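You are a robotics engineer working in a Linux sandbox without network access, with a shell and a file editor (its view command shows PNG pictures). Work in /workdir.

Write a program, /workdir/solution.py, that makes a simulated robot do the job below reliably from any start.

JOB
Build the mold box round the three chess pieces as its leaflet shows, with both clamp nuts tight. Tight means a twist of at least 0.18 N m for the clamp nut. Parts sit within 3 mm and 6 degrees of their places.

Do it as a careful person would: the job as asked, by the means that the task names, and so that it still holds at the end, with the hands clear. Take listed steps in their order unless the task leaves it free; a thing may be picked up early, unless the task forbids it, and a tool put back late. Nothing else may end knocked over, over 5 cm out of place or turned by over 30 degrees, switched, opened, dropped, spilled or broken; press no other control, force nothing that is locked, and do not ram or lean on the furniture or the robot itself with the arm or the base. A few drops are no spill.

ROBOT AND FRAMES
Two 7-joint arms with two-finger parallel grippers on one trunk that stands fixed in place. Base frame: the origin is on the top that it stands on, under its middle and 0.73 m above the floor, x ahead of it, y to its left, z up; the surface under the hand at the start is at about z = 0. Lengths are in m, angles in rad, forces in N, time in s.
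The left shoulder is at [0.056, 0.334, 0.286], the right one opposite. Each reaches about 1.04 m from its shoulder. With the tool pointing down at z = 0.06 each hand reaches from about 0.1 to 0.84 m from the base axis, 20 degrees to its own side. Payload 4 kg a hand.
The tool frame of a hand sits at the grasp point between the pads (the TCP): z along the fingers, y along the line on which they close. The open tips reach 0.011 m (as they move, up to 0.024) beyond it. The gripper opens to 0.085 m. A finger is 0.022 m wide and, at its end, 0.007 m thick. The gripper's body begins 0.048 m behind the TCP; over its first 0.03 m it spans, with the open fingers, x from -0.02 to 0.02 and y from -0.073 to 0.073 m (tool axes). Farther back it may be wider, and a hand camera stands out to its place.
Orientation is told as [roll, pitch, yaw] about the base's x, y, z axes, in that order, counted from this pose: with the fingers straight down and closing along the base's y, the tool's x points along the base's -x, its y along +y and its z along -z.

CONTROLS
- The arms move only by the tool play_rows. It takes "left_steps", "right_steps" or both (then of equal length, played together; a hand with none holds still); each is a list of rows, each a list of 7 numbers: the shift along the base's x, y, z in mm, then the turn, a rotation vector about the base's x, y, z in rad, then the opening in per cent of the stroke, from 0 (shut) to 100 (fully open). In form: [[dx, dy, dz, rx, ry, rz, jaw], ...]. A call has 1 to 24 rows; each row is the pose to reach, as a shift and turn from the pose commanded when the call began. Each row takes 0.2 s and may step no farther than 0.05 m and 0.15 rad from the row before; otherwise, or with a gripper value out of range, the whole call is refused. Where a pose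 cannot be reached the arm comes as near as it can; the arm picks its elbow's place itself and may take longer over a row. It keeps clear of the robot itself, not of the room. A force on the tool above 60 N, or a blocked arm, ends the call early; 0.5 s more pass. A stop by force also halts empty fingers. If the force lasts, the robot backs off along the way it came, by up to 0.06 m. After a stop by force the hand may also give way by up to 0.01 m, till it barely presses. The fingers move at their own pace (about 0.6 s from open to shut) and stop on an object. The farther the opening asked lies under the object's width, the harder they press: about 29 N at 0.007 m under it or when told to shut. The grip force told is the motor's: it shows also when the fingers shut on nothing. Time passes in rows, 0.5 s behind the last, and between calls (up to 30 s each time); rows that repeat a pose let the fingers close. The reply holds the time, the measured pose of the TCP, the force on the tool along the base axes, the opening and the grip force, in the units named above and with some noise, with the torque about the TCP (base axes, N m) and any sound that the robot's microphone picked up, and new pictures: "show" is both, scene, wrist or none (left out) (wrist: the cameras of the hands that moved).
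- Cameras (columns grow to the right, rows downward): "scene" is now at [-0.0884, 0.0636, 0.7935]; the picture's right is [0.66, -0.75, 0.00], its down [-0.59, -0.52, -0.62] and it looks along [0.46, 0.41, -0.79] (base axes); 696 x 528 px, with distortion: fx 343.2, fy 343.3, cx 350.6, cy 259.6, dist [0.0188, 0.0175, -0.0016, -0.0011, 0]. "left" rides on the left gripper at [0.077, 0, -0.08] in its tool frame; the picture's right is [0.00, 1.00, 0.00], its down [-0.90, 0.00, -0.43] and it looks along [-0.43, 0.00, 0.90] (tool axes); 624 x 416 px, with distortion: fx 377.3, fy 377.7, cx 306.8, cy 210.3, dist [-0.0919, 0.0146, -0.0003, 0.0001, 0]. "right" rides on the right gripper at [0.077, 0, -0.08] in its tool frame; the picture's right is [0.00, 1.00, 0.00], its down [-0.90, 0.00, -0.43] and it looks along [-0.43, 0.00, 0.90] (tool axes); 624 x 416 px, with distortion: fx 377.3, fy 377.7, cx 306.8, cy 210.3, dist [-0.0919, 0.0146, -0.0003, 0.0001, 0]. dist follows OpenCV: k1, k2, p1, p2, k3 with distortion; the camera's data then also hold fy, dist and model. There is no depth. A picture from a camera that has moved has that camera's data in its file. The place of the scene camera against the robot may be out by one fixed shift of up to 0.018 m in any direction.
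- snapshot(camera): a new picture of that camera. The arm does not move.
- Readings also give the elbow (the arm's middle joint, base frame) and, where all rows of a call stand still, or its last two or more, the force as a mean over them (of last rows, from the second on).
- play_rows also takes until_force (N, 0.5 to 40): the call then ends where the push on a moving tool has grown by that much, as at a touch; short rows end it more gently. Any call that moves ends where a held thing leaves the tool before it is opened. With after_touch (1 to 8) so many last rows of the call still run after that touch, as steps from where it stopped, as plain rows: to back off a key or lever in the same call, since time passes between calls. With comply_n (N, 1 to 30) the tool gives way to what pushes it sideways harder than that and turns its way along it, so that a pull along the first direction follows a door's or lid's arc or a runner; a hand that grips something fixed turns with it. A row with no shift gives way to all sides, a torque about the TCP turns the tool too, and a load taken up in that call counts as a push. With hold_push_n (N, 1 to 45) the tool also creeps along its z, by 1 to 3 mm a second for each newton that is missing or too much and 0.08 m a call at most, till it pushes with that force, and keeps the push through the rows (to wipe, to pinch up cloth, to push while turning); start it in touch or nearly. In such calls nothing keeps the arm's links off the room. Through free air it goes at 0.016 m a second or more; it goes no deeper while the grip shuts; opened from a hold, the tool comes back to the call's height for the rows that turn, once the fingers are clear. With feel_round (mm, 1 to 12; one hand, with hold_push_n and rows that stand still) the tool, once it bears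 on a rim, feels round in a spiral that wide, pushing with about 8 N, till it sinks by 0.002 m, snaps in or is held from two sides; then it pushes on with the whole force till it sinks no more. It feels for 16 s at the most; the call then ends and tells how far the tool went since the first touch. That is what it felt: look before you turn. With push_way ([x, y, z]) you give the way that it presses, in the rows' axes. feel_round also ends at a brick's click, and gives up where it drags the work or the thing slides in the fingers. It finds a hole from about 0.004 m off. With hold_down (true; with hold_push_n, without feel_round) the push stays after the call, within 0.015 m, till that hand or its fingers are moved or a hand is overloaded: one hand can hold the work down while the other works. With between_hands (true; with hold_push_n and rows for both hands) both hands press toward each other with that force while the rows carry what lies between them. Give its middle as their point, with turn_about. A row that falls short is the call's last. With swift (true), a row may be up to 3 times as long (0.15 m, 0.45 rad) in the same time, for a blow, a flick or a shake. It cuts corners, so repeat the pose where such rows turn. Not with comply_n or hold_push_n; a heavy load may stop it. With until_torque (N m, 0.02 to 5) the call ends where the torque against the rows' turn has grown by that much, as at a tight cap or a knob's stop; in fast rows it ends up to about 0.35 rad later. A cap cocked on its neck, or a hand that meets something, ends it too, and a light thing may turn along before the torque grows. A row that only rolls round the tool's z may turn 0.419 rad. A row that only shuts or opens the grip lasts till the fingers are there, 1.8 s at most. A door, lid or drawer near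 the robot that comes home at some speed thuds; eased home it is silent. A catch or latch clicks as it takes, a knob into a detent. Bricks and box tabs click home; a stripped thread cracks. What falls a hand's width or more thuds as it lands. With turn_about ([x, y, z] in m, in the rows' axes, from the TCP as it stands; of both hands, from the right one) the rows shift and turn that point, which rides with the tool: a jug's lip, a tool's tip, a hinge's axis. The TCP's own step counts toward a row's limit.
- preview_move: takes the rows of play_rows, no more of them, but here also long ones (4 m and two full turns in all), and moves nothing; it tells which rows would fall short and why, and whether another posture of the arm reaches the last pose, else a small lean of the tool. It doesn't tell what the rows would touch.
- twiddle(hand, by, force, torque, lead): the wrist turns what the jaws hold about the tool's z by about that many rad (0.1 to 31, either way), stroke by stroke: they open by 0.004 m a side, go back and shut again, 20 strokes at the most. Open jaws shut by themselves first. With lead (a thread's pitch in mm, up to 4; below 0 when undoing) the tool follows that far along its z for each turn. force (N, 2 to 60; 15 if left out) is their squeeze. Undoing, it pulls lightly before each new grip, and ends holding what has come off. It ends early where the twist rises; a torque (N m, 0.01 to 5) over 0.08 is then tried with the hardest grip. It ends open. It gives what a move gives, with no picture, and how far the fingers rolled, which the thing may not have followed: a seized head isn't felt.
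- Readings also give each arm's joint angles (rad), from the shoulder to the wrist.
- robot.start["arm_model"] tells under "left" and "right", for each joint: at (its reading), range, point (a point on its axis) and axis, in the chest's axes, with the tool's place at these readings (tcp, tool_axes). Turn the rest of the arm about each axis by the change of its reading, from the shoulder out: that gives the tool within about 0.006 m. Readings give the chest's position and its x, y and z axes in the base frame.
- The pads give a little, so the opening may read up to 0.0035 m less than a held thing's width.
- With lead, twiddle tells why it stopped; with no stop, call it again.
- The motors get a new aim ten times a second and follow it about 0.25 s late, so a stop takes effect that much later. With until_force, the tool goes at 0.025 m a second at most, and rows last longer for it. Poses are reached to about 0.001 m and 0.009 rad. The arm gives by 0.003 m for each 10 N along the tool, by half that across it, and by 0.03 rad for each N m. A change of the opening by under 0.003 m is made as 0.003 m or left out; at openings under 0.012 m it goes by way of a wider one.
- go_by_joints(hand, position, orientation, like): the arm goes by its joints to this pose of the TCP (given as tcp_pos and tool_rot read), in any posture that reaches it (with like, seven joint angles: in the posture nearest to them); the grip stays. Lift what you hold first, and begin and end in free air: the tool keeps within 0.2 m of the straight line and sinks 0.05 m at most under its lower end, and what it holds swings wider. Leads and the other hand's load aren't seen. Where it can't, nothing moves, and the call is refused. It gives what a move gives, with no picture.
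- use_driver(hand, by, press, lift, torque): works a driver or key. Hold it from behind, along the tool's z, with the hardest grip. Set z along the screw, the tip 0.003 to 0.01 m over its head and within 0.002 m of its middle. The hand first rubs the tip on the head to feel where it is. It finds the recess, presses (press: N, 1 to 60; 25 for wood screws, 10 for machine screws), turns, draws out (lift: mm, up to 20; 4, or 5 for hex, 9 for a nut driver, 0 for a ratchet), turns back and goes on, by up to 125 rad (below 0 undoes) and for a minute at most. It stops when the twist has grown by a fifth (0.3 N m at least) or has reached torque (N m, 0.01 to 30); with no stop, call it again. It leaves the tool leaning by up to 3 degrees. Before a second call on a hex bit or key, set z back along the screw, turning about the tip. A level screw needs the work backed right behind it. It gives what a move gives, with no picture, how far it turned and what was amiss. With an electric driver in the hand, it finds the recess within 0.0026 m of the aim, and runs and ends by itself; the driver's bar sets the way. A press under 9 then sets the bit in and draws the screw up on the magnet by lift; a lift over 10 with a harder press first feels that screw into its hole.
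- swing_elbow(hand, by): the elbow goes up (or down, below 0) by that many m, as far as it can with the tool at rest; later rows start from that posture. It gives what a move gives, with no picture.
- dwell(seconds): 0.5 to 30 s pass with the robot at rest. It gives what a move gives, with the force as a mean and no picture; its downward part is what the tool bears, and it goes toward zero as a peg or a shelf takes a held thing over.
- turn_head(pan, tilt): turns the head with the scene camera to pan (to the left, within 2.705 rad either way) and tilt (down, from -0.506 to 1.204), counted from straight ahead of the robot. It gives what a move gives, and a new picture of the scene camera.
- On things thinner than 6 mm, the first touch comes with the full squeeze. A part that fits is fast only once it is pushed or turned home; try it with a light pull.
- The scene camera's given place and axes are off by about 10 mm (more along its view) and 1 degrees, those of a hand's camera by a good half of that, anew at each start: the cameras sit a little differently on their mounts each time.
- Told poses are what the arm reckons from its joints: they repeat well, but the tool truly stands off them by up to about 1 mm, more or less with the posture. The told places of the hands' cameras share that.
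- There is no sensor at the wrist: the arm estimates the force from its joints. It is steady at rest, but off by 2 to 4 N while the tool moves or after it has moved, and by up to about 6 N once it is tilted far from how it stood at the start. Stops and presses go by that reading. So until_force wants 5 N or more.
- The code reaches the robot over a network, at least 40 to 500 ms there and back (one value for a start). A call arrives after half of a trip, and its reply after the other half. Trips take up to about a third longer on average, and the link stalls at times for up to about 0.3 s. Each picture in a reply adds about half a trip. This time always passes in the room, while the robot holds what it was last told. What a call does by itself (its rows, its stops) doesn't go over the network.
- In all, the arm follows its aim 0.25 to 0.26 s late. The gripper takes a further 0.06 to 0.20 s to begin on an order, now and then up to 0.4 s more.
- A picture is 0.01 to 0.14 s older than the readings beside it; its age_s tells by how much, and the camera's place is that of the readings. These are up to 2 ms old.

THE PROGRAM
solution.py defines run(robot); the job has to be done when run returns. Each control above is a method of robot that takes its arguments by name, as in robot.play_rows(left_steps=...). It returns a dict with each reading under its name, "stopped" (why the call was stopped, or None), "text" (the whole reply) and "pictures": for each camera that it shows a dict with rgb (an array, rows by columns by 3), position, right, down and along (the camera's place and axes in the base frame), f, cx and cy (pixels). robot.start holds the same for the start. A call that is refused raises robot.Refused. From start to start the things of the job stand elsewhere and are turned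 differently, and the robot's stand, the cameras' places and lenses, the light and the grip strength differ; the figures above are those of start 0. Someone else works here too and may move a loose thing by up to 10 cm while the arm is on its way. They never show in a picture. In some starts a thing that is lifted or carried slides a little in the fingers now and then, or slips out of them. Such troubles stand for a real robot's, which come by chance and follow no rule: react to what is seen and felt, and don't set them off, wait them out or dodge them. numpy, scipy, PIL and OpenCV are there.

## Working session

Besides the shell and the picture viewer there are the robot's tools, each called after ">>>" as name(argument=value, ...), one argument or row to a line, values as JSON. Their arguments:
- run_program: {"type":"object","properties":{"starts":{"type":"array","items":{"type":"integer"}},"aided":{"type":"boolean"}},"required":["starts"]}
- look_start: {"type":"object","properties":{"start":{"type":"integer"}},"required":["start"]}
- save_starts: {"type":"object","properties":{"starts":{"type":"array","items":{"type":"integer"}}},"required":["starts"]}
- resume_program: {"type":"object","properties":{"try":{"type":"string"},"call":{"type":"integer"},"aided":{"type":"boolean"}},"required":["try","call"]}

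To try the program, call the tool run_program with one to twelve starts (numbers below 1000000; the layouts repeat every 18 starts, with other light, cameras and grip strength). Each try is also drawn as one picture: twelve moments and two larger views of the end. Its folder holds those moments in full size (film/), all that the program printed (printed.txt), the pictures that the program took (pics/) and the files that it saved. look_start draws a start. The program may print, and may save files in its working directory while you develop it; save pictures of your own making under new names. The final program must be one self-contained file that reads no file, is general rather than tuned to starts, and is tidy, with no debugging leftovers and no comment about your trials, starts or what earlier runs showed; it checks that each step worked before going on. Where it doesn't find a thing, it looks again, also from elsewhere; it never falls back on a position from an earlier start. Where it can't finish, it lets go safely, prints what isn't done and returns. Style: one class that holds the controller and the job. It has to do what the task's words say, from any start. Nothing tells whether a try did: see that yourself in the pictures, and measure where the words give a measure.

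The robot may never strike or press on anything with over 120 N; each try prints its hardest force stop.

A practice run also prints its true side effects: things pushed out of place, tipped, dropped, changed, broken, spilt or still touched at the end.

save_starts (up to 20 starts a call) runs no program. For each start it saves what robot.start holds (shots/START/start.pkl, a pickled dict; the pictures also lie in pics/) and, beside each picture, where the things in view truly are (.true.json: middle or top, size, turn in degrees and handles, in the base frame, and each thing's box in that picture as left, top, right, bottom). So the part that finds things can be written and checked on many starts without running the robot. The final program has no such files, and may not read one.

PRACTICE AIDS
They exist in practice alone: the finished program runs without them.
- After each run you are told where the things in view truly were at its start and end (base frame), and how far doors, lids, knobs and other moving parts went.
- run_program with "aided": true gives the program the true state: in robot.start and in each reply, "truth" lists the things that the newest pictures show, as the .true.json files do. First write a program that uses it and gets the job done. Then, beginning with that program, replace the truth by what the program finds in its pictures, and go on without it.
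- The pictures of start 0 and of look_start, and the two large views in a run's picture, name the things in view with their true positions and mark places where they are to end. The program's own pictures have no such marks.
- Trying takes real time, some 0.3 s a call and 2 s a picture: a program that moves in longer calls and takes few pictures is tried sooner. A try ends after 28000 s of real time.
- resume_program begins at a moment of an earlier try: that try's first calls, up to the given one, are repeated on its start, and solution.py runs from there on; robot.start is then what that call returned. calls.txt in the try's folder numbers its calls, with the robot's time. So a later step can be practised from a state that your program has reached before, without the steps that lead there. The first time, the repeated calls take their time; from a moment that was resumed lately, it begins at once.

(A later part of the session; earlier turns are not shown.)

```bash
cd /workdir && cat src/40_vision.py
```

```text
# ----------------------------------------------------------------------------
# Vision. A body is a pair (mesh, pose); a view is a picture without distortion.
# ----------------------------------------------------------------------------

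# The mix of red, green and blue that falls off at the rim of each colour.
EDGE_KEYS = {BLUE: (-1, 0, 1), WHITE: (1, 0, 0), PURPLE: (0.8, -1, 0.2), GREEN: (-0.5, 1, -0.5),
             IVORY: (1, 0, -1), YELLOW: (1, 0, -1), ORANGE: (1, -0.5, -0.5), WOOD: (1, 0, -1),
             PAPER: (0.2, 0.2, 0.2), SHINY: (0, 0, 0)}
# Least hue, greatest hue and least saturation.
HUES = {BLUE: (205, 240, 0.3), PURPLE: (246, 290, 0.22), GREEN: (105, 160, 0.2), IVORY: (32, 58, 0.12),
        YELLOW: (32, 58, 0.16), ORANGE: (15, 44, 0.62), WOOD: (18, 45, 0.2)}
WOOD_HUE = 39.5         # up to this hue, what lies on wood can't be told from it
# BLENDS[a, b]: a thing of colour a can't be made out next to one of colour b; the last column is the table.
BLENDS = np.eye(PAPER + 1, PAPER + 2, dtype=bool)
BLENDS[:, [STEEL, BLACK, PAPER]] = True
BLENDS[np.ix_([IVORY, YELLOW, WOOD], [IVORY, YELLOW, ORANGE, WOOD])] = BLENDS[ORANGE, YELLOW] = True


def colour_cast(rgb):
    """The commonest near-grey of a picture, as a share of its green."""
    pixels = cv2.blur(rgb.astype("f4"), (5, 5))[::4, ::4].reshape(-1, 3)
    pixels = pixels[(pixels.min(1) > 35) & (pixels.max(1) < 240)]
    casts, cast = np.log(pixels / pixels[:, 1:2]), np.zeros(3)
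    for radius in (0.22, 0.12, 0.07, 0.05, 0.04):
        near = casts[np.linalg.norm(casts - cast, axis=1) < radius]
        if len(near) > 50:
            cast = np.median(near, axis=0)
    return np.exp(cast)


def view_of(picture, cast):
    height, width = picture["rgb"].shape[:2]
    f, border = picture["f"], np.array([28, 18])
    lens = np.array([[f, 0, picture["cx"]], [0, picture.get("fy", f), picture["cy"]], [0, 0, 1]])
    centre = lens[:2, 2] + border
    u, v = cv2.initUndistortRectifyMap(
        lens, np.array(picture.get("dist", np.zeros(5)), float), None,
        np.array([[f, 0, centre[0]], [0, f, centre[1]], [0, 0, 1]]),
        (width + 2 * border[0], height + 2 * border[1]), cv2.CV_32FC1)
    rgb = cv2.remap((picture["rgb"] / cast).astype("f4"), u, v, cv2.INTER_CUBIC, borderMode=cv2.BORDER_REPLICATE)
    axes = np.array([picture["right"], picture["down"], picture["along"]]).T
    told = pose_of(picture["position"], Rotation.from_matrix(axes).as_matrix())
    hsv = cv2.cvtColor(cv2.GaussianBlur(np.maximum(rgb, 0), (0, 0), 0.9) / 255, cv2.COLOR_RGB2HSV)
    return SimpleNamespace(rgb=rgb, hsv=hsv, f=f, centre=centre, told=told, pose=told, fingers=[],
                           valid=(u > 1) & (u < width - 2) & (v > 1) & (v < height - 2))


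def grown(mask, pixels):
    return cv2.dilate(mask.astype("u1"), np.ones((2 * pixels + 1,) * 2)) > 0


def paper_mask(view):
    """Where a picture is bright and has print on it."""
    grey = view.rgb.mean(2)
    blank = cv2.morphologyEx(grey, cv2.MORPH_CLOSE, np.ones((7, 7)))
    bright = blank > 1.35 * np.percentile(grey[view.valid], 30)
    printed = grown(bright & (grey < 0.7 * blank), 14) & bright & (view.hsv[..., 1] < 0.3)
    return ~grown(~grown(printed, 8), 8) & view.valid


def colour_mask(view, colour):
    if colour == PAPER:
        return paper_mask(view)
    low, high, vivid = HUES[colour]
    hue, saturation, value = np.moveaxis(view.hsv, 2, 0)
    return (hue > low) & (hue < high) & (saturation > vivid) & (saturation * value > 0.035) & view.valid


def flatten(view, points):
    """Pixels of points in the camera's frame."""
    return points[..., :2] / np.maximum(points[..., 2:], 1e-3) * view.f + view.centre


def project(view, points):
    return flatten(view, carry(inverse(view.pose), points))


def on_level(view, pixel, z):
    ray = view.pose[:3, :3] @ np.r_[(np.asarray(pixel) - view.centre) / view.f, 1]
    return view.pose[:3, 3] + ray * (z - view.pose[2, 3]) / min(ray[2], -0.05)


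def sample(image, pixels):
    grid = pixels.astype("f4")
    return cv2.remap(image.astype("f4", copy=False), grid[..., 0], grid[..., 1], cv2.INTER_LINEAR)


def front_faces(view, bodies):
    """The triangles that face the camera, in its frame, and their colours."""
    corners = np.concatenate([carry(inverse(view.pose) @ pose, mesh.points)[mesh.faces] for mesh, pose in bodies])
    front = np.linalg.det(corners) < -1e-14
    return corners[front], np.concatenate([mesh.colours for mesh, _ in bodies])[front]


def first_hit(view, corners, pixels):
    """For each pixel the nearest triangle (or -1) and its depth."""
    flat = flatten(view, corners)
    near = np.flatnonzero(((flat.max(1) >= pixels.min(0)) & (flat.min(1) <= pixels.max(0))).all(1)
                          | (corners[..., 2].min(1) < 0.001))
    if not len(near):
        return np.full(len(pixels), -1), np.full(len(pixels), np.inf)
    rays = np.c_[(pixels - view.centre) / view.f, np.ones(len(pixels))].astype("f4")
    maps = np.linalg.inv(corners[near]).astype("f4")
    a, b, c = (rays @ maps[:, :, k].T for k in range(3))
    nearness = (a + b + c) * ((a >= 0) & (b >= 0) & (c >= 0))
    best = nearness.max(1)
    return np.where(best > 0, near[nearness.argmax(1)], -1), 1 / np.maximum(best, 1e-6)


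def silhouette(view, bodies):
    mask = np.zeros(view.valid.shape, "u1")
    if bodies:
        corners = front_faces(view, bodies)[0]
        corners = corners[corners[..., 2].min(1) > 0.01]
        for triangle in np.round(flatten(view, corners) * 8).astype("i4"):
            cv2.fillConvexPoly(mask, triangle, 1, shift=3)
    return mask > 0


def outline(view, mesh, pose, others, count=260):
    """Points on a body's rim that are in sight, with the outward normal in the picture."""
    points = carry(inverse(view.pose) @ pose, mesh.points)
    front = np.linalg.det(points[mesh.faces]) < 0
    a, b, face, other = mesh.edges.T
    rim = (front[face] != front[other]) & (np.minimum(points[a, 2], points[b, 2]) > 0.03)
    rim &= np.isin(mesh.colours[face], list(EDGE_KEYS))
    a, b, colour = np.where(front[face], a, b)[rim], np.where(front[face], b, a)[rim], mesh.colours[face[rim]]
    run = flatten(view, points[b]) - flatten(view, points[a])
    length = np.hypot(*run.T) + 1e-9
    spacing = np.clip(length.sum() / (3 * count), 1.5, 5.0)
    along = np.arange(spacing / 2, length.sum(), spacing)
    k = np.searchsorted(np.cumsum(length), along)
    t = 1 + (along - np.cumsum(length)[k]) / length[k]
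    t = (t * points[a[k], 2] / (t * points[a[k], 2] + (1 - t) * points[b[k], 2]))[:, None]
    spots = points[a[k]] * (1 - t) + points[b[k]] * t
    pixels = flatten(view, spots)
    inside = ((pixels > 5) & (pixels < np.array(view.valid.shape[::-1]) - 6)).all(1)
    k, spots, pixels = k[inside], spots[inside], pixels[inside]
    normals, seen = np.c_[-run[k, 1], run[k, 0]] / length[k, None], np.ones(len(k), bool)
    if len(k):
        corners, colours = front_faces(view, [(mesh, pose)] + others + view.fingers)
        colours = np.r_[colours, -1]
        seen = first_hit(view, corners, pixels + 0.05 * normals)[1] > spots[:, 2] - 0.001
        for offset in (-2, -1, 1, 3):
            beside = pixels + offset * normals
            there = colours[first_hit(view, corners, beside)[0]]
            seen &= there == colour[k] if offset < 0 else ~BLENDS[colour[k], there]
            seen &= view.valid[beside[:, 1].astype(int), beside[:, 0].astype(int)]
    return SimpleNamespace(points=carry(inverse(pose) @ view.pose, spots[seen]), pixels=pixels[seen],
                           normals=normals[seen], colours=colour[k][seen])


def find_edges(view, rim, reach):
    """How far along its normal each rim point has an edge in the picture, and how clear that is."""
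    steps = np.arange(-reach - 1.5, reach + 1.51, 0.5)
    lines = rim.pixels[:, None] + steps[:, None] * rim.normals[:, None]
    sideways = (rim.normals[:, ::-1] * [1, -1])[:, None]
    profiles = np.mean([sample(view.rgb, lines + side * sideways) for side in (-1.2, 0, 1.2)], axis=0)
    profiles = (profiles[:, 1:] + profiles[:, :-1]) / 2
    key = np.einsum("nsc,nc->ns", profiles, np.array([EDGE_KEYS[colour] for colour in rim.colours]))
    light = np.where(rim.colours[:, None] == PAPER, 1, profiles.sum(2) + 1)
    # This is nought where only the shading changes.
    drop = (key[:, :-3] * light[:, 3:] - key[:, 3:] * light[:, :-3]) / light.mean(1, keepdims=True)
    change = np.linalg.norm(profiles[:, :-3] - profiles[:, 3:], axis=2) / 2
    drop = np.where(rim.colours[:, None] == SHINY, change, drop)
    before, here, after, offsets = drop[:, :-2], drop[:, 1:-1], drop[:, 2:], steps[3:-3]
    peaks = np.where((here >= before) & (here > after), here, 0)
    best = np.arange(len(key)), (peaks * np.exp(-0.5 * (offsets / reach) ** 2)).argmax(1)
    bend = np.minimum(before[best] - 2 * here[best] + after[best], -1e-6)
    offset = offsets[best[1]] + np.clip(0.25 * (before[best] - after[best]) / bend, -0.25, 0.25)
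    return offset, np.clip((peaks[best] - 3) / 8, 0, 1)


def fit(views, mesh, pose, doubt, others=(), reaches=(8, 4, 2.5), axes=None):
    """Moves a body till its rim lies on the edges in the pictures.

    doubt: how far it may be from `pose` (three shifts and three turns, about the pose `axes`).
    The result's support is the share of the rim that the pictures bear out.
    """
    axes = pose_of(pose[:3, 3]) if axes is None else axes
    local, state = inverse(axes) @ pose, np.zeros(7)
    scale = np.r_[doubt, 0.25]
    result = SimpleNamespace(pose=pose, support=0.0, count=0, miss=np.inf)
    for reach in reaches:
        rows, offsets, weights = [], [], []
        for view in views:
            rim = outline(view, mesh, result.pose, list(others))
            if len(rim.pixels):
                offset, weight = find_edges(view, rim, reach)
                seen = carry(inverse(view.pose) @ result.pose, rim.points)
                pull = np.c_[rim.normals, -(rim.normals * seen[:, :2]).sum(1) / seen[:, 2]] * view.f / seen[:, 2:]
                pull = pull @ (view.pose[:3, :3].T @ axes[:3, :3])
                lever = carry(inverse(axes) @ result.pose, rim.points) - state[:3]
                rows.append(np.c_[pull, np.cross(lever, pull), rim.colours != WHITE])
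                offsets.append(offset - state[6] * (rim.colours != WHITE))
                weights.append(weight)
        if sum(map(len, rows)) < 12:
            return SimpleNamespace(pose=pose, support=0.0, count=0, miss=np.inf)
        rows, offsets, weights = np.vstack(rows) * scale, np.concatenate(offsets), np.concatenate(weights)
        trust, step = min(1.0, 60 / len(rows)) / 0.3 ** 2, np.zeros(7)
        for width in np.geomspace(reach, max(0.5, reach / 5), 5):
            robust = trust * weights / (1 + ((offsets - rows @ step) / width) ** 2) ** 2
            step = np.linalg.solve((rows.T * robust) @ rows + np.eye(7), (rows.T * robust) @ offsets - state / scale)
        state = state + step * scale
        misses = np.abs(offsets - rows @ step)
        result = SimpleNamespace(pose=axes @ nudge(state[:6]) @ local, count=len(rows),
                                 support=np.mean((misses < 1.0) & (weights > 0.2)),
                                 miss=np.mean(np.where(weights > 0.2, np.minimum(misses, 2), 2)))
    return result


def doubt_of(level, height, tilt, yaw):
    """Doubts in mm and degrees as the six numbers that `fit` takes."""
    return np.r_[np.array([level, level, height]) / 1000, np.radians([tilt, tilt, yaw])]


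def agreement(view, mesh, pose, others=()):
    """How well a body's colour fills just its shape in a picture, and the share of it that is in sight."""
    points = carry(inverse(view.pose) @ pose, mesh.points)
    if points[:, 2].max() < 0.05:
        return 0.0, 0.0
    size = np.array(view.valid.shape[::-1])
    flat = np.clip(flatten(view, points), -size, 2 * size)
    step = max(np.sqrt(np.ptp(flat, axis=0).prod() / 900), 1)
    grid = np.dstack(np.meshgrid(*(np.arange(low - 3 * step, high + 3 * step, step)
                                   for low, high in zip(flat.min(0), flat.max(0)))))
    pixels, own = grid.reshape(-1, 2), front_faces(view, [(mesh, pose)])[0]
    shape = first_hit(view, own, pixels)[0] >= 0
    corners, colours = front_faces(view, [(mesh, pose)] + list(others) + view.fingers)
    hit = first_hit(view, corners, pixels)[0]
    colour, there = mesh.colours[0], np.r_[colours, -1][hit]
    valid = sample(view.valid, grid).ravel() > 0.9
    mine = (hit >= 0) & (hit < len(own)) & (there == colour) & valid
    round_it = grown(shape.reshape(grid.shape[:2]), 3).ravel() & ~mine & ~BLENDS[colour, there] & valid
    coloured = sample(colour_mask(view, colour), grid).ravel() > 0.5
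    return ((coloured & mine).sum() / max((mine | coloured & round_it).sum(), 1),
            mine.sum() / max(shape.sum(), 1))


def search(views, kind, others=()):
    """The level pose at which a kind's pattern agrees best with the pictures, and how well (up to 1)."""
    pattern, fields, layers = kind.pattern, [], []
    for view in views:
        known = view.valid & ~silhouette(view, list(others) + view.fingers)
        fields.append(np.dstack([(2.0 * colour_mask(view, kind.colour) - 1) * known, known]).astype("f4"))
    xs, ys = np.arange(-0.3, 0.95, pattern.cell), np.arange(-1.1, 1.1, pattern.cell)
    for z in np.unique(pattern.points[:, 2]):
        ground = np.dstack(np.meshgrid(xs, ys, z))
        total = sum(sample(field, project(view, ground)) for view, field in zip(views, fields))
        layers.append((total[..., 0] / np.maximum(total[..., 1], 1), pattern.points[:, 2] == z))
    half = int(np.linalg.norm(pattern.points[:, :2], axis=1).max() / pattern.cell) + 1
    best = (None, -np.inf)
    for yaw in np.radians(np.arange(0, 180 if len(layers) == 1 else 360, 4)):
        u, v = np.round(pattern.points @ turn((0, 0, yaw))[:2].T / pattern.cell).astype(int).T + half
        scores = 0
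        for layer, rows in layers:
            kernel = np.zeros((2 * half + 1,) * 2, "f4")
            np.add.at(kernel, (v[rows], u[rows]), pattern.weights[rows])
            scores = scores + cv2.filter2D(layer, -1, kernel, borderType=cv2.BORDER_CONSTANT)
        row, column = np.unravel_index(scores.argmax(), scores.shape)
        if scores[row, column] > best[1]:
            best = (flat_pose(xs[column], ys[row], 0, yaw), scores[row, column])
    return best


def stray_mask(view, colour, bodies):
    """Where a picture has a colour that the bodies don't account for."""
    wood = [body for body in bodies if body[0].colours[0] == WOOD]
    alike = [body for body in bodies if BLENDS[colour, body[0].colours[0]] and body[0].colours[0] != WOOD]
    mask = colour_mask(view, colour) & ~grown(silhouette(view, alike + view.fingers), 3)
    if BLENDS[colour, WOOD]:
        mask &= ~grown(silhouette(view, wood), 3) | (view.hsv[..., 0] > WOOD_HUE)
    return mask


def blobs(view, colour, bodies):
    """The middles of patches of a colour, of a part's size, that the bodies don't account for."""
    mask = grown(~grown(~stray_mask(view, colour, bodies), 1), 1)
    stats, middles = cv2.connectedComponentsWithStats(mask.astype("u1"))[2:]
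    found = []
    for area, middle in zip(stats[1:, cv2.CC_STAT_AREA], middles[1:]):
        distance = np.linalg.norm(on_level(view, middle, 0.02) - view.pose[:3, 3])
        if distance < 0.6 and 0.012 < np.sqrt(area) * distance / view.f < (0.07 if colour in SMALL_PARTS else 0.16):
            found.append(middle)
    return found


def turned_by_grooves(view, pose):
    """A post's pose, turned so that its grooves lie where the picture has them, and how plain that is."""
    patch = np.array([(x, y, 69) for x in (6.2, 7.2, 8.2) for y in (-1.5, 0, 1.5)]) / 1000
    turns = [pose @ flat_pose(0, 0, 0, k * np.pi / 2) for k in range(4)]
    top = np.median(sample(view.rgb, project(view, carry(pose, patch - [0.0072, 0, 0]))[None])[0], axis=0)
    unlike = np.array([np.linalg.norm(sample(view.rgb, project(view, carry(way, patch))[None])[0] - top, axis=1).mean()
                       for way in turns]) / (np.linalg.norm(top) + 1)
    pairs = np.log(unlike + 0.03) + np.log(np.roll(unlike, -1) + 0.03)
    return turns[pairs.argmax()], pairs.max() - np.sort(pairs)[-2]


def has_bore(view, pose):
    """Whether the top of a nut at this pose is darker in its middle."""
    bore, ring = (np.median(sample(view.rgb, project(view, carry(pose, np.c_[circle(radius), np.full(32, 14)] / 1000))[None])
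                            .sum(2)) for radius in (1.8, 8))
    return bore < 0.7 * ring


def recognise(view, pixel, names, z, others):
    """The upright small part that best explains the patch round a pixel, as (kind, pose), or None."""
    options = []
    for name in names:
        kind = KINDS[name]
        spot = on_level(view, pixel, z + kind.cloud[:, 2].mean())
        for yaw in (0, 0.52, 1.05) if name == "post" else (0,):
            doubt = doubt_of(8, 0.2, 0.05, 15 if name == "post" else 0.01)
            result = fit([view], kind.mesh, flat_pose(*spot[:2], z, yaw), doubt, others, (10, 5, 2.5))
            if name == "nut":
                result = fit([view], kind.face, result.pose, doubt, others, (4, 3, 2.5))
            score, in_sight = agreement(view, kind.mesh, result.pose, others)
            if in_sight < 0.6 or score < 0.65 or result.support < 0.4:
                continue
            if name != "nut":
                options.append((score - 0.15 * result.miss, name, result.pose))
            elif result.support > 0.65 and has_bore(view, result.pose):
                return name, result.pose
    return max(options, key=lambda option: option[0])[1:] if options else None


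def adopt(part, view, kind, pose):
    """Takes over what a picture shows of a part. It is sure once a close look bears out an earlier one."""
    distance = np.linalg.norm(pose[:3, 3] - view.pose[:3, 3])
    part.sure = distance < 0.3 and apart(part.pose, pose) < 0.006
    if kind == "post":
        pose, plain = turned_by_grooves(view, pose)
        part.sure &= plain > 0.4
    part.kind, part.pose, part.seen_from = kind, pose, distance


def fit_into_patches(views, kind, spots, others):
    """A few unlike poses that put a part within its colour in all the pictures, sought at random from some spots."""
    random = np.random.default_rng(len(others))
    fields = [cv2.distanceTransform((~stray_mask(view, kind.colour, others)).astype("u1"), cv2.DIST_L2, 3).clip(0, 60)
              for view in views]
    points = np.vstack([random.choice(kind.cloud, 90), random.choice(kind.mesh.points, 30)]) - kind.middle

    def cost(middles, rotations):
        placed = middles[:, None] + points @ rotations.as_matrix().transpose(0, 2, 1)
        outside = sum(np.log(sample(field - 60, project(view, placed)) / 3 + 21) for view, field in zip(views, fields))
        strayed = np.maximum(np.linalg.norm(middles - spots, axis=1) - 0.015 - kind.half.max() / 2, 0)
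        return (outside + 1000 * np.maximum(-placed[..., 2], 0)).mean(1) + 200 * strayed

    middles, rotations = spots + random.normal(0, 0.005, spots.shape), Rotation.random(len(spots), random)
    costs = cost(middles, rotations)
    for spread in np.geomspace(1, 0.03, 240):
        steps = random.normal(0, spread, (len(spots), 6)) * (random.random((len(spots), 6)) < 0.5)
        trial = middles + 0.02 * steps[:, :3], Rotation.from_rotvec(0.6 * steps[:, 3:]) * rotations
        new = cost(*trial)
        better = new < costs
        if better.any():
            middles[better], rotations[better], costs[better] = trial[0][better], trial[1][better], new[better]
    poses = []
    for k in np.argsort(costs):
        pose = pose_of(middles[k], rotations[k].as_matrix()) @ pose_of(-kind.middle)
        if len(poses) < 3 and all(mismatch(kind, pose, other) > 0.005 for other in poses):
            poses.append(pose)
    return poses


def mismatch(kind, a, b):
    """How far a part's corners at one pose are from those at another, whichever way round it is counted."""
    corners = kind.middle + kind.half * np.array(list(product((-1, 1), repeat=3)))
    return min(np.linalg.norm(carry(a @ way, corners) - carry(b, corners), axis=1).mean() for way in kind.spins)


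def flat_nut(views, middle, others):
    """The pose of a nut that lies flat near a point, or None. Its boss is up where the pictures show that rim."""
    result = fit(views, KINDS["nut"].face, pose_of(middle - NUT_BODY), doubt_of(5, 5, 0.1, 0.1), others, (14, 8, 4, 2.5))
    over = turned_over(result.pose, NUT_BODY, (1, 0, 0))
    boss = np.mean([fit([view], NUT_BOSS, over, doubt_of(0.8, 0.8, 0.3, 0.3), others, (3, 2.5)).support
                    for view in views]) > 0.45
    bored = np.mean([has_bore(view, shifted(result.pose, 0.004 * boss * UP)) for view in views])
    return None if result.support < 0.55 or bored < 0.5 else over if boss else result.pose


def make_out(views, names, spots, others, guesses=()):
    """The part that best explains a patch seen from several sides, however it lies, as (kind, pose), or None."""
    others = [body for body in others if body[0].colours[0] != PAPER]
    options = []
    for name in names:
        kind = KINDS[name]
        poses = fit_into_patches(views, kind, spots, others)
        poses += [turned_over(poses[0], kind.middle, (0, 1, 0), angle) for angle in (np.pi / 2, np.pi)]
        poses += [levelled(poses[0] @ pose_of(kind.middle)) @ pose_of(-kind.middle), *guesses]
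        for pose in poses:
            flat = flat_nut(views, carry(pose, kind.middle), others) if name == "nut" else None
            if flat is not None:
                return name, grounded(kind, flat)
            for doubt, reaches in ((doubt_of(4, 4, 8, 8), (8, 4)), (doubt_of(2, 2, 4, 4), (4, 2.5))):
                result = fit(views, kind.mesh, pose, doubt, others, reaches, pose_of(carry(pose, kind.middle)))
                pose = result.pose
            filled = np.mean([agreement(view, kind.mesh, pose, others)[0] for view in views])
            if result.support > 0.4 and result.count > 60 and filled > 0.4 and height_of(kind, pose)[0] > -0.004:
                options.append((filled - result.miss, name, grounded(kind, pose)))
    return max(options, key=lambda option: option[0])[1:] if options else None


def shows_wall(view, wall, others):
    """Whether a wall's top edge is where it should be, or None where it is hidden."""
    kind = KINDS[wall.kind]
    points = carry(wall.pose, np.linspace(-0.85, 0.85, 21)[:, None] * [kind.half[0], 0, 0] + 2 * kind.middle)
    pixels, depths = project(view, points), carry(inverse(view.pose), points)[:, 2]
    seen = first_hit(view, front_faces(view, others + view.fingers)[0], pixels)[1] > depths - 0.002
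    seen &= sample(view.valid, pixels[None])[0] > 0.9
    if seen.sum() < 9:
        return None
    orange = grown(colour_mask(view, ORANGE), int(np.ceil(0.0012 * view.f / depths[seen].mean())))
    return bool(sample(orange, pixels[None])[0, seen].mean() > 0.4)


def shows_part(view, part, others):
    """Whether a picture from close above bears out a loose part's pose, which is refined by it."""
    if "wall" in part.kind and not part.astray:
        return shows_wall(view, part, others) is not False
    result = fit([view], face_of(part), part.pose, doubt_of(1.2, 0.3, 0.1, 1), others, (6, 3, 2.5),
                 pose_of(middle_of(part)))
    if result.support > 0.6:
        part.pose = grounded(KINDS[part.kind], result.pose)
    return result.support > (0.3 if part.astray else 0.4) or result.count < 30


def fit_rack(views, pose, others):
    """The rack and the walls in it, or nothing. Of its four ways round, one has the walls on the orange."""
    options = []
    for k in range(4):
        rack = pose @ flat_pose(0, 0, 0, k * np.pi / 2)
        for reaches in ((10, 5), (4, 2.5)):
            walls = [thing_of(kind, rack @ flat_pose(0, y / 1000, RACK_FLOOR / 1000)) for kind, y in RACK_SLOTS]
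            bodies = [body_of(wall) for wall in walls]
            result = fit(views, KINDS["rack"].mesh, rack, doubt_of(8, 0.3, 0.1, 4), others + bodies, reaches)
            rack = result.pose
        if result.support > 0.5:
            matches = sum((silhouette(view, bodies) * (2 * colour_mask(view, ORANGE) - 1) * view.valid).sum()
                          for view in views)
            options.append((matches, [thing_of("rack", levelled(rack, 0))] + walls))
    return max(options, key=lambda option: option[0], default=(0, []))[1]


def fit_frame(views, pose, others):
    kind = KINDS["frame"]
    result = fit(views, kind.mesh, shifted(pose, 0.012 * UP), doubt_of(8, 5, 6, 4), others, (12, 8, 4, 2.5))
    return [thing_of("frame", grounded(kind, result.pose))] if result.support > 0.5 else []


def solve_mounts(sightings, guess):
    """The base's pose and each camera's true pose on its told one, and the error that is left.

    sightings: (hand, the camera's told pose, the base's pose as that camera saw it).
    """
    hands = sorted({hand for hand, _, _ in sightings})
    corners = np.c_[rectangle(0.1, 0.05), np.zeros(4)]

    def unpack(x):
        return (guess @ flat_pose(x[0], x[1], 0, x[2]),
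                {hand: nudge(x[3 + 6 * k:9 + 6 * k]) for k, hand in enumerate(hands)})

    def errors(x):
        base, mounts = unpack(x)
        return np.array([carry(told @ mounts[hand] @ seen, corners) - carry(base, corners)
                         for hand, told, seen in sightings])

    def residuals(x):
        return np.r_[errors(x).ravel() / 0.001, x[3:] / np.tile([0.006, 0.006, 0.01, 0.01, 0.01, 0.01], len(hands))]

    x = least_squares(residuals, np.zeros(3 + 6 * len(hands)), x_scale=0.01).x
    return (*unpack(x), np.linalg.norm(errors(x), axis=2).mean(1).max())
```

```bash
cd /workdir && sed -n 1,470p src/50_class.py
```

```text
# ----------------------------------------------------------------------------
# The job
# ----------------------------------------------------------------------------

FLIGHT = 0.112          # the least height of the hand and its load on their way, above the studs
HIGH = 0.42             # a height from which the arm may go by its joints, above the leaflets
MOST_LEAN = 1.08        # rad from straight down that the tool may lean
TOUCH = 9               # N that end a careful descent
KIT_RADIUS = 0.55       # how far from the base the kit's parts are looked for
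PITCH = 1.0             # mm a turn, of the studs' thread
SNUG, TIGHT = 0.12, 0.26  # N m
ROUNDS, SETBACKS = 90, 16  # how many steps may be begun, and how many may go wrong, before the job is given up


class MoldBoxBuilder:
    """The controller and the job. A step that goes wrong raises RuntimeError and is tried anew."""

    def __init__(self, robot):
        self.robot = robot
        self.readings = dict(robot.start)
        chest = pose_of(robot.start["chest position"], np.array(robot.start["chest axes"]).T)
        self.arms = {hand: arm_of(robot.start["arm_model"][hand], chest) for hand in HANDS}
        self.trunk = trunk_cloud(self.arms.values())
        self.parked = {hand: self.arm_cloud(hand) for hand in HANDS}
        self.jaws = {hand: STROKE for hand in HANDS}
        self.casts = {camera: [] for camera in HANDS + ("scene",)}
        self.mounts = {}
        self.active = None
        self.load = None
        self.table, self.base = thing_of("table", np.eye(4)), thing_of("base", np.eye(4))
        self.seats = leaflet_seats(self.base)
        self.things, self.overview, self.album = [], [], []
        self.area = np.zeros((0, 2))
        self.last_seen = {}
        self.failed = []
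        self.upset = False
        self.tight = False

    # ---- Controller ----

    def call(self, control, **arguments):
        try:
            reply = getattr(self.robot, control)(**arguments)
        except self.robot.Refused as refusal:
            raise RuntimeError(f"{control} was refused: {refusal}") from refusal
        self.readings.update(reply)
        return reply

    def tool(self, hand):
        return pose_of(self.readings[hand + "_tcp_pos"], tool_rotation(*self.readings[hand + "_tool_rot"][::-1]))

    def joints(self, hand):
        return np.array(self.readings[hand + "_joint angles"])

    def width(self, hand):
        return self.readings[hand + "_gripper_width"]

    def play(self, hand, poses, **options):
        """Plays one row for each pose; tells whether the hand got to the last."""
        for batch in np.array_split(np.array(poses), (len(poses) + 23) // 24):
            steps = [step_between(self.tool(hand), pose) * [1000, 1000, 1000, 1, 1, 1] for pose in batch]
            rows = [[*map(float, step), float(100 * self.jaws[hand] / STROKE)] for step in steps]
            stopped = self.call("play_rows", **{hand + "_steps": rows}, **options)["stopped"]
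            if stopped or (np.abs(step_between(self.tool(hand), batch[-1])) > [0.005] * 3 + [0.04] * 3).any():
                return False
        return True

    def follow_path(self, hand, path, stride=0.03):
        return self.play(hand, paced(path, stride, True) + path[-1:])

    def move(self, hand, goal, stride=0.03):
        return self.follow_path(hand, line(self.tool(hand), goal), stride)

    def descend(self, hand, goal, stride=0.005):
        """Goes straight to a pose, or to where the hand or its load first bears on something."""
        return self.play(hand, paced(line(self.tool(hand), goal), stride, False), until_force=TOUCH)

    def at_height(self, hand, z):
        return shifted(self.tool(hand), UP * (z - self.tool(hand)[2, 3]))

    def set_jaws(self, hand, opening):
        self.jaws[hand] = min(opening, STROKE)
        self.play(hand, [self.tool(hand)] * 2)

    def hand_boxes(self, hand):
        return gripper_boxes(self.load.width if self.load else self.jaws[hand])

    def flight(self):
        return max([FLIGHT] + [height_of(KINDS[part.kind], part.pose)[1] + 0.012 for part in self.things if part.astray])

    def headroom(self, hand, pose):
        """How far the hand and its load are above the height of flight."""
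        low = lowest(pose, self.hand_boxes(hand))
        if self.load:
            low = min(low, height_of(KINDS[self.load.kind], pose @ self.load.grip)[0])
        return low - self.flight()

    def rise(self, hand):
        """Takes the hand straight up to the height of flight."""
        short = -self.headroom(hand, self.tool(hand))
        if short > 0.002:
            self.move(hand, shifted(self.tool(hand), UP * short), 0.015)

    def arm_cloud(self, hand):
        tool, elbow = self.tool(hand), self.readings[hand + "_elbow"]
        wrist = carry(tool, (0, 0, -0.31))
        return np.vstack([rod(self.arms[hand].shoulder, elbow, 0.07), rod(elbow, wrist, 0.06),
                          rod(wrist, carry(tool, (0, 0, -0.08)), 0.11)])

    def cloud(self, hand=None, without=(), above=-1.0):
        """Points on all that a hand could run into while the other one is parked."""
        points = np.vstack([carry(thing.pose, KINDS[thing.kind].cloud) for thing in all_but(self.things, without)]
                           + [self.trunk] + [self.parked[other] for other in HANDS if hand not in (None, other)])
        return points[points[:, 2] > above]

    def passable(self, hand, path, cloud):
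        """Whether the joints can follow a path with the hand and its load clear of everything."""
        arm, joints, boxes = self.arms[hand], self.joints(hand), self.hand_boxes(hand)
        least = min(slack(arm, joints) - 0.01, 0.05)
        for pose in path:
            joints = follow(arm, joints, pose, 6)
            if slack(arm, joints) < least:
                return False
        poses = path[::2] + path[-1:]
        gaps = [box_gap(pose, boxes, cloud) for pose in poses]
        if self.load:
            gaps = np.minimum(gaps, [box_gap(pose @ self.load.grip, KINDS[self.load.kind].box, cloud) for pose in poses])
        return min(gaps) >= min(0.012, gaps[0] - 0.002, gaps[-1] - 0.002)

    def find_route(self, hand, goal):
        start, cloud = self.tool(hand), self.cloud(hand, above=FLIGHT - 0.01)
        floor = max(pose[2, 3] - self.headroom(hand, pose) for pose in (start, goal))
        for height, extra_turn, pivot in product((floor, floor + 0.07, floor + 0.19), (0, 2 * np.pi, -2 * np.pi),
                                                 (None, self.arms[hand].shoulder)):
            path = route(start, goal, height, extra_turn, pivot)
            if self.passable(hand, path, cloud):
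                return path
        return None

    def bearing(self, hand, pose):
        """The direction from a shoulder to the wrist."""
        return np.arctan2(*(carry(pose, (0, 0, -0.31)) - self.arms[hand].shoulder)[1::-1])

    def resting_pose(self, hand, bearing, radius, yaw):
        return pose_of(self.arms[hand].shoulder * [1, 1, 0] + [radius * np.cos(bearing), radius * np.sin(bearing), HIGH],
                       tool_rotation(yaw))

    def swing(self, hand, bearing, radius):
        """Goes by the joints to an easy posture high up; tells whether the robot found a way."""
        pose = self.resting_pose(hand, bearing, radius, bearing + np.pi)
        try:
            self.call("go_by_joints", hand=hand, position=pose[:3, 3].tolist(), orientation=tool_angles(pose).tolist(),
                      like=upright_posture(self.arms[hand], pose).tolist())
        except RuntimeError:
            return False
        return True

    def unwind(self, hand, bearing, radius=0.4):
        """Goes high up and from there to an easy posture at a bearing, in short stages if need be."""
        pose = self.tool(hand)
        first = self.bearing(hand, pose)
        if pose[2, 3] < HIGH - 0.02:
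            high = self.resting_pose(hand, first, 0.4, tool_angles(pose)[2])
            self.follow_path(hand, self.find_route(hand, high) or route(pose, high, 0, 0))
        if self.tool(hand)[2, 3] > HIGH - 0.03 and not self.swing(hand, bearing, radius):
            for stage in np.linspace(first, bearing, int(abs(bearing - first) / 1.2) + 2)[:-1]:
                self.swing(hand, stage, 0.4)
            self.swing(hand, bearing, radius)

    def travel(self, hand, goal):
        """Takes a hand through free air to a pose, with the other hand parked."""
        if self.active not in (None, hand):
            self.park(self.active)
        self.active = hand
        self.rise(hand)
        for _ in range(3):
            self.check_load(hand)
            path = self.find_route(hand, goal)
            arrived = path is not None and self.follow_path(hand, path, 0.03 if self.load else 0.045)
            self.check_load(hand)
            if arrived:
                if abs(self.joints(hand)[2]) > 0.5:
                    self.call("swing_elbow", hand=hand, by=0.3)
                return
            self.unwind(hand, self.bearing(hand, goal))
        raise RuntimeError(f"the {hand} hand found no way")

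    def park(self, hand):
        self.rise(hand)
        self.unwind(hand, 1.6 if hand == "left" else -1.6, 0.27)
        self.parked[hand], self.active = self.arm_cloud(hand), None

    def strain(self, hand, pose, opening, cloud, least=0.001):
        """How awkward a pose is for the joints and how cramped (infinite where it can't be had), and its posture."""
        joints = upright_posture(self.arms[hand], pose)
        margin = slack(self.arms[hand], joints)
        gap = box_gap(pose, gripper_boxes(opening), cloud) if margin > 0.08 else 0
        return 0.08 / margin + 0.004 / gap if gap > least else np.inf, joints

    def effort(self, hand, joints):
        """How far a hand has to go and to turn for a posture."""
        return 0.06 * np.abs(joints - self.joints(hand)).max() + (0.3 if self.active not in (None, hand) else 0)

    # ---- Looking ----

    def look(self, camera, picture=None):
        picture = picture or self.robot.snapshot(camera=camera)["pictures"][camera]
        self.casts[camera].append(colour_cast(picture["rgb"]))
        view = view_of(picture, np.median(self.casts[camera], axis=0))
        view.camera, view.pose = camera, view.told @ self.mounts.get(camera, np.eye(4))
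        if camera in HANDS:
            view.fingers, view.yaw = [(finger_mesh(self.width(camera)), self.tool(camera))], tool_angles(self.tool(camera))[2]
        return view

    def look_round(self):
        """Pictures of the whole table from the head."""
        return [self.look("scene", self.call("turn_head", pan=pan, tilt=1.0)["pictures"]["scene"])
                for pan in (0.75, 0.0, -0.75)]

    def bodies(self, *without):
        if self.load:
            self.load.pose = self.tool(self.active) @ self.load.grip
        return [body_of(thing) for thing in all_but(self.things + [self.load], without) if thing]

    def vantages(self, hand, target, distance, unlike, aslant):
        """Poses from which a hand's camera sees a point, best first, from other sides than some earlier views."""
        cloud, found = self.cloud(hand, above=FLIGHT - 0.01), []
        for slant in sorted((0.0, 0.3, -0.3, 0.6, -0.6, 0.9, -0.9), key=lambda slant: abs(slant - aslant)):
            for yaw in np.arange(0.15, 2 * np.pi, np.pi / 8):
                pose = aimed_tool(target, distance * (1 + 0.4 * slant ** 2), yaw, slant)
                pose = shifted(pose, (carry(pose, CAMERA_AT) - target) * max(0, -self.headroom(hand, pose))
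                               / (carry(pose, CAMERA_AT) - target)[2])
                cost, joints = self.strain(hand, pose, STROKE, cloud, 0.02)
                sight = carry(pose, CAMERA_AT) - target
                along = np.clip((cloud - target) @ sight / (sight @ sight), 0.4, 1)[:, None]
                if cost < np.inf and np.linalg.norm(cloud - target - along * sight, axis=1).min() > 0.025:
                    cost += sum(np.exp(3 * np.cos(yaw - view.yaw) - 3) for view in unlike)
                    found.append((cost + abs(slant - aslant) + self.effort(hand, joints), pose))
            if len(found) >= 10:
                break
        return sorted(found, key=lambda option: option[0])

    def look_at(self, target, distance, hands=None, unlike=(), aslant=0.0):
        """A picture of a point from the hand that is best placed for it, or None."""
        options = [(cost, hand, pose) for hand in hands or ([self.active] if self.load else self.mounts)
                   for cost, pose in self.vantages(hand, target, distance, unlike, aslant)[:2]]
        loaded = self.load
        for _, hand, pose in sorted(options, key=lambda option: option[0])[:2]:
            try:
                self.travel(hand, pose)
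                return self.look(hand)
            except RuntimeError as trouble:
                if loaded and not self.load:
                    raise
                print(trouble)
        return None

    def looks_at(self, target, distance, count, aslant=0.0):
        """Pictures of a point from several sides."""
        views = []
        for _ in range(count):
            view = self.look_at(target, distance, unlike=views, aslant=aslant)
            views += [view] if view else []
        return views

    def fit_base(self, views, pose, doubt, reaches=(8, 4, 2.5)):
        """Fits the base together with the posts and the frame on it; other things only hide some of it."""
        seats = [seat for seat in self.seats if seat.part and seat.kind in ("post", "frame")]
        mesh = joined(KINDS["base"].mesh, *(moved(KINDS[seat.kind].mesh, seat.pose) for seat in seats))
        return fit(views, mesh, pose, doubt, self.bodies(self.base, *(seat.part for seat in seats)), reaches)

    def find_base(self, view):
        """The base's pose as one picture shows it, from afar or with a camera yet to be calibrated."""
        pose = search([view], KINDS["base"], [body_of(leaflet) for leaflet in self.known("leaflet")])[0]
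        if np.cos(yaw_of(pose) - yaw_of(self.base.pose)) < 0:
            pose = pose @ flat_pose(0, 0, 0, np.pi)
        results = []
        for yaw in (0,) if any(seat.part for seat in self.seats) else (0, np.pi):
            result = self.fit_base([view], pose @ flat_pose(0, 0, 0, yaw), doubt_of(12, 12, 1, 4), (16, 12, 6))
            results.append(self.fit_base([view], result.pose, doubt_of(5, 5, 2, 2), (6, 3, 2.5)))
        return min(results, key=lambda result: result.miss)

    def calibrate(self):
        """Finds how each hand's camera sits on its mount, from looks at the base from all round."""
        sightings, self.album = [], []
        for hand in HANDS:
            views = []
            for along in (0.05, -0.05, 0.03, -0.03, 0.0, 0.0):
                view = self.look_at(carry(self.base.pose, (along, 0, 0)), 0.27 + 0.01 * len(views), [hand], views)
                if view is None:
                    break
                views.append(view)
                result = self.find_base(view)
                if result.support > 0.7:
                    self.album.append(view)
                    sightings.append((hand, view.told, inverse(view.pose) @ result.pose))
                    self.base.pose = levelled(result.pose, 0)
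                if sum(sighting[0] == hand for sighting in sightings) == 4:
                    break
        if len(sightings) < 3:
            raise RuntimeError("the mold base was not seen well enough")
        self.base.pose, mounts, error = solve_mounts(sightings, self.base.pose)
        if error > 0.002:
            raise RuntimeError("the looks at the mold base don't agree")
        self.mounts = mounts
        for view in self.album:
            view.pose = view.told @ mounts[view.camera]

    def get_bearings(self):
        """Finds the leaflets and the base from the head, then calibrates the hand cameras."""
        for hand in HANDS:
            self.move(hand, self.at_height(hand, HIGH))
            self.park(hand)
        self.things, self.overview = [], self.look_round()
        for _ in range(4):
            pose, score = search(self.overview, KINDS["leaflet"], self.bodies())
            if score < 0.6:
                break
            result = fit(self.overview, KINDS["leaflet"].mesh, pose, doubt_of(25, 0.5, 0.3, 10), self.bodies(), (16, 10, 6, 3))
            self.things.append(thing_of("leaflet", result.pose))
        self.base.pose, score = search(self.overview, KINDS["base"], self.bodies())
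        if score < 0.25:
            raise RuntimeError("the mold base is not in sight")
        self.things.append(self.base)
        self.calibrate()

    def survey(self):
        """Looks over the table round the base till all the kit is found."""
        for name in ("frame", "rack"):
            self.locate(name, self.overview + self.album)
        for view in self.album:
            self.notice(view)
        for target in self.lookouts(self.base.pose[:3, 3])[1:]:
            if not any(self.missing(seat.kind) for seat in self.seats):
                break
            view = self.look_at(target, 0.42)
            if view:
                self.album.append(view)
                for name in ("frame", "rack"):
                    self.locate(name, [view])
                self.notice(view)
        for leaflet in self.known("leaflet"):
            results = [fit(self.album, KINDS["leaflet"].mesh, leaflet.pose @ flat_pose(*shift), doubt_of(15, 0.5, 0.3, 3),
                           self.bodies(leaflet), (16, 8, 4, 2.5)) for shift in ((0, 0), *circle(0.015, sides=4))]
            best = max(results, key=lambda result: result.support)
            if best.support > 0.35:
                leaflet.pose = best.pose
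        self.area = np.vstack([carry(thing.pose, KINDS[thing.kind].mesh.points)[:, :2]
                               for thing in self.things if thing.kind != "leaflet"])

    def lookouts(self, centre):
        """Points of the table to look at, nearest to a centre first."""
        points = [centre * [1, 1, 0] + [0.2 * i, 0.24 * j, 0] for i, j in product(range(-3, 4), repeat=2)]
        points = [point for point in points if point[0] > -0.05 and np.linalg.norm(point[:2] - centre[:2]) < 0.6]
        return sorted(points, key=lambda point: np.linalg.norm(point - centre) + (point[0] < 0.02))

    def locate(self, name, views):
        """Finds the rack or the frame, if it is still missing, roughly in some pictures; then measures it."""
        pose, score = (None, 0) if self.known(name) else search(views, KINDS[name], self.bodies())
        views = self.looks_at(pose[:3, 3], 0.33, 2) if score > 0.3 else []
        pose, score = search(views, KINDS[name], self.bodies()) if views else (None, 0)
        if score > 0.4:
            self.things += (fit_rack if name == "rack" else fit_frame)(views, pose, self.bodies())
        if not self.known("rest"):
            self.things += [thing_of("rest", levelled(frame.pose, 0)) for frame in self.known("frame")]
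        self.album += views

    # ---- Keeping track of things ----

    def known(self, kind):
        return [thing for thing in self.things if thing.kind == kind]

    def loose(self, kind):
        return all_but(self.known(kind), [seat.part for seat in self.seats])

    def missing(self, kind):
        return len(self.known(kind)) < sum(seat.kind == kind for seat in self.seats)

    def forget(self, part):
        self.things, self.last_seen[part.kind] = all_but(self.things, [part]), middle_of(part)

    def review(self, view, colour):
        """Brings the small loose parts of a colour up to date with a picture."""
        names = SMALL_PARTS[colour]
        for part in [part for name in names for part in self.loose(name) if not part.astray]:
            distance = np.linalg.norm(middle_of(part) - view.pose[:3, 3])
            score, in_sight = agreement(view, *body_of(part), self.bodies(part))
            if in_sight < 0.7 or (score > 0.6 and distance > 1.1 * part.seen_from) or distance > 0.6:
                continue
            pixel = project(view, carry(part.pose, KINDS[part.kind].cloud.mean(0)))
            found = recognise(view, pixel, names, part.pose[2, 3], self.bodies(part))
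            if found:
                adopt(part, view, *found)
            elif score < 0.5 or (distance < 0.3 and not part.sure):
                self.forget(part)

    def notice(self, view):
        """Reviews the small loose parts in a picture, and takes note of new ones that stand on the table."""
        for colour, names in SMALL_PARTS.items():
            self.review(view, colour)
            for pixel in blobs(view, colour, self.bodies()):
                found = recognise(view, pixel, names, 0.0, self.bodies())
                if found and apart(found[1], self.base.pose) < KIT_RADIUS and all(
                        box_gap(thing.pose, KINDS[thing.kind].box, carry(found[1], [(0, 0, 0.003)])) > 0.006
                        for thing in self.things if thing.kind not in ("leaflet", "frame", "rest")):
                    self.things.append(thing_of(None, np.eye(4)))
                    adopt(self.things[-1], view, *found)

    def seek(self, name):
        """Looks for a part, near where it was last seen, then farther off and from other sides."""
        colour = next(colour for colour, names in PARTS.items() if name in names)
        centre, views = self.last_seen.get(name, self.base.pose[:3, 3]), []
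        for part in [part for other in SMALL_PARTS.get(colour, ()) for part in self.loose(other)]:
            if not part.sure and np.linalg.norm(middle_of(part) - centre) < 0.15:
                self.forget(part)
        for distance in (0.38, 0.3):
            tried = []
            for target in [centre * [1, 1, 0]] + self.lookouts(centre):
                view = self.look_at(target, distance, unlike=views[-2:])
                if view is None:
                    continue
                views.append(view)
                if colour not in SMALL_PARTS:
                    self.locate("frame" if name == "frame" else "rack", [view])
                for spot in sorted((on_level(view, pixel, 0.02) for pixel in blobs(view, colour, self.bodies())),
                                   key=lambda spot: np.linalg.norm(spot - centre)):
                    names = [other for other in PARTS[colour] if self.missing(other)]
                    if names and all(np.linalg.norm(spot - other) > 0.03 for other in tried):
                        tried.append(spot)
                        self.examine(names, np.linspace(*(on_level(view, project(view, spot), z) for z in (0, 0.08)), 64))
                if not any(self.missing(other) for other in PARTS[colour]):
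                    return
            if not self.missing(name):
                return
        raise RuntimeError(f"no {name} was found")

    def examine(self, names, spots, part=None):
        """Looks from three sides at what lies near a row of spots, or at a known part, and takes note of it."""
        target = spots[np.abs(spots[:, 2] - 0.02).argmin()]
        views = self.looks_at(target, 0.2 + 1.2 * max(0, KINDS[names[-1]].half.max() - 0.04), 3, 0.6)
        guesses = []
        if part:
            self.forget(part)
            guesses = [part.pose]
        elif "wall" in names[0]:
            guesses = [pose_at(slot) for slot in self.stops(names[0], np.eye(3), [])]
        found = len(views) > 1 and make_out(views, names, spots, self.bodies(), guesses)
        if found and all(np.linalg.norm(middle_of(other) - middle_of(thing_of(*found))) > 0.005
                         for name in names for other in self.known(name)):
            self.settle(*found)

    def settle(self, name, pose):
        """Takes note of a part: it is in a free seat, or in the rack, or stands upright, or else it is astray."""
        kind, part = KINDS[name], thing_of(name, pose)
        upright = min((pose @ way for way in kind.turns), key=tilt_of)
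        seats = [seat for seat in self.seats if seat.kind == name and seat.part is None
                 and apart(upright, pose_at(seat)) < 0.004 and abs(upright[2, 3] - seat.pose[2, 3]) < 0.003 + seat.stop]
        slots = [slot for rack in self.known("rack") if "wall" in name for slot in rack_places(rack, name, np.eye(3))
                 if np.abs((inverse(pose_at(slot)) @ upright)[1:3, 3]).max() < 0.003 and apart(upright, pose_at(slot)) < 0.04]
        if tilt_of(upright) < 0.1 and seats:
            seats[0].part, part.pose = part, pose_at(seats[0])
        elif tilt_of(upright) < 0.1 and slots:
            part.pose = pose_at(slots[0]) @ flat_pose((inverse(pose_at(slots[0])) @ upright)[0, 3], 0)
        elif name == "frame":
            part.pose = upright
        elif tilt_of(upright) < 0.1 and "wall" not in name:
            part.pose = grounded(kind, levelled(upright))
        else:
```

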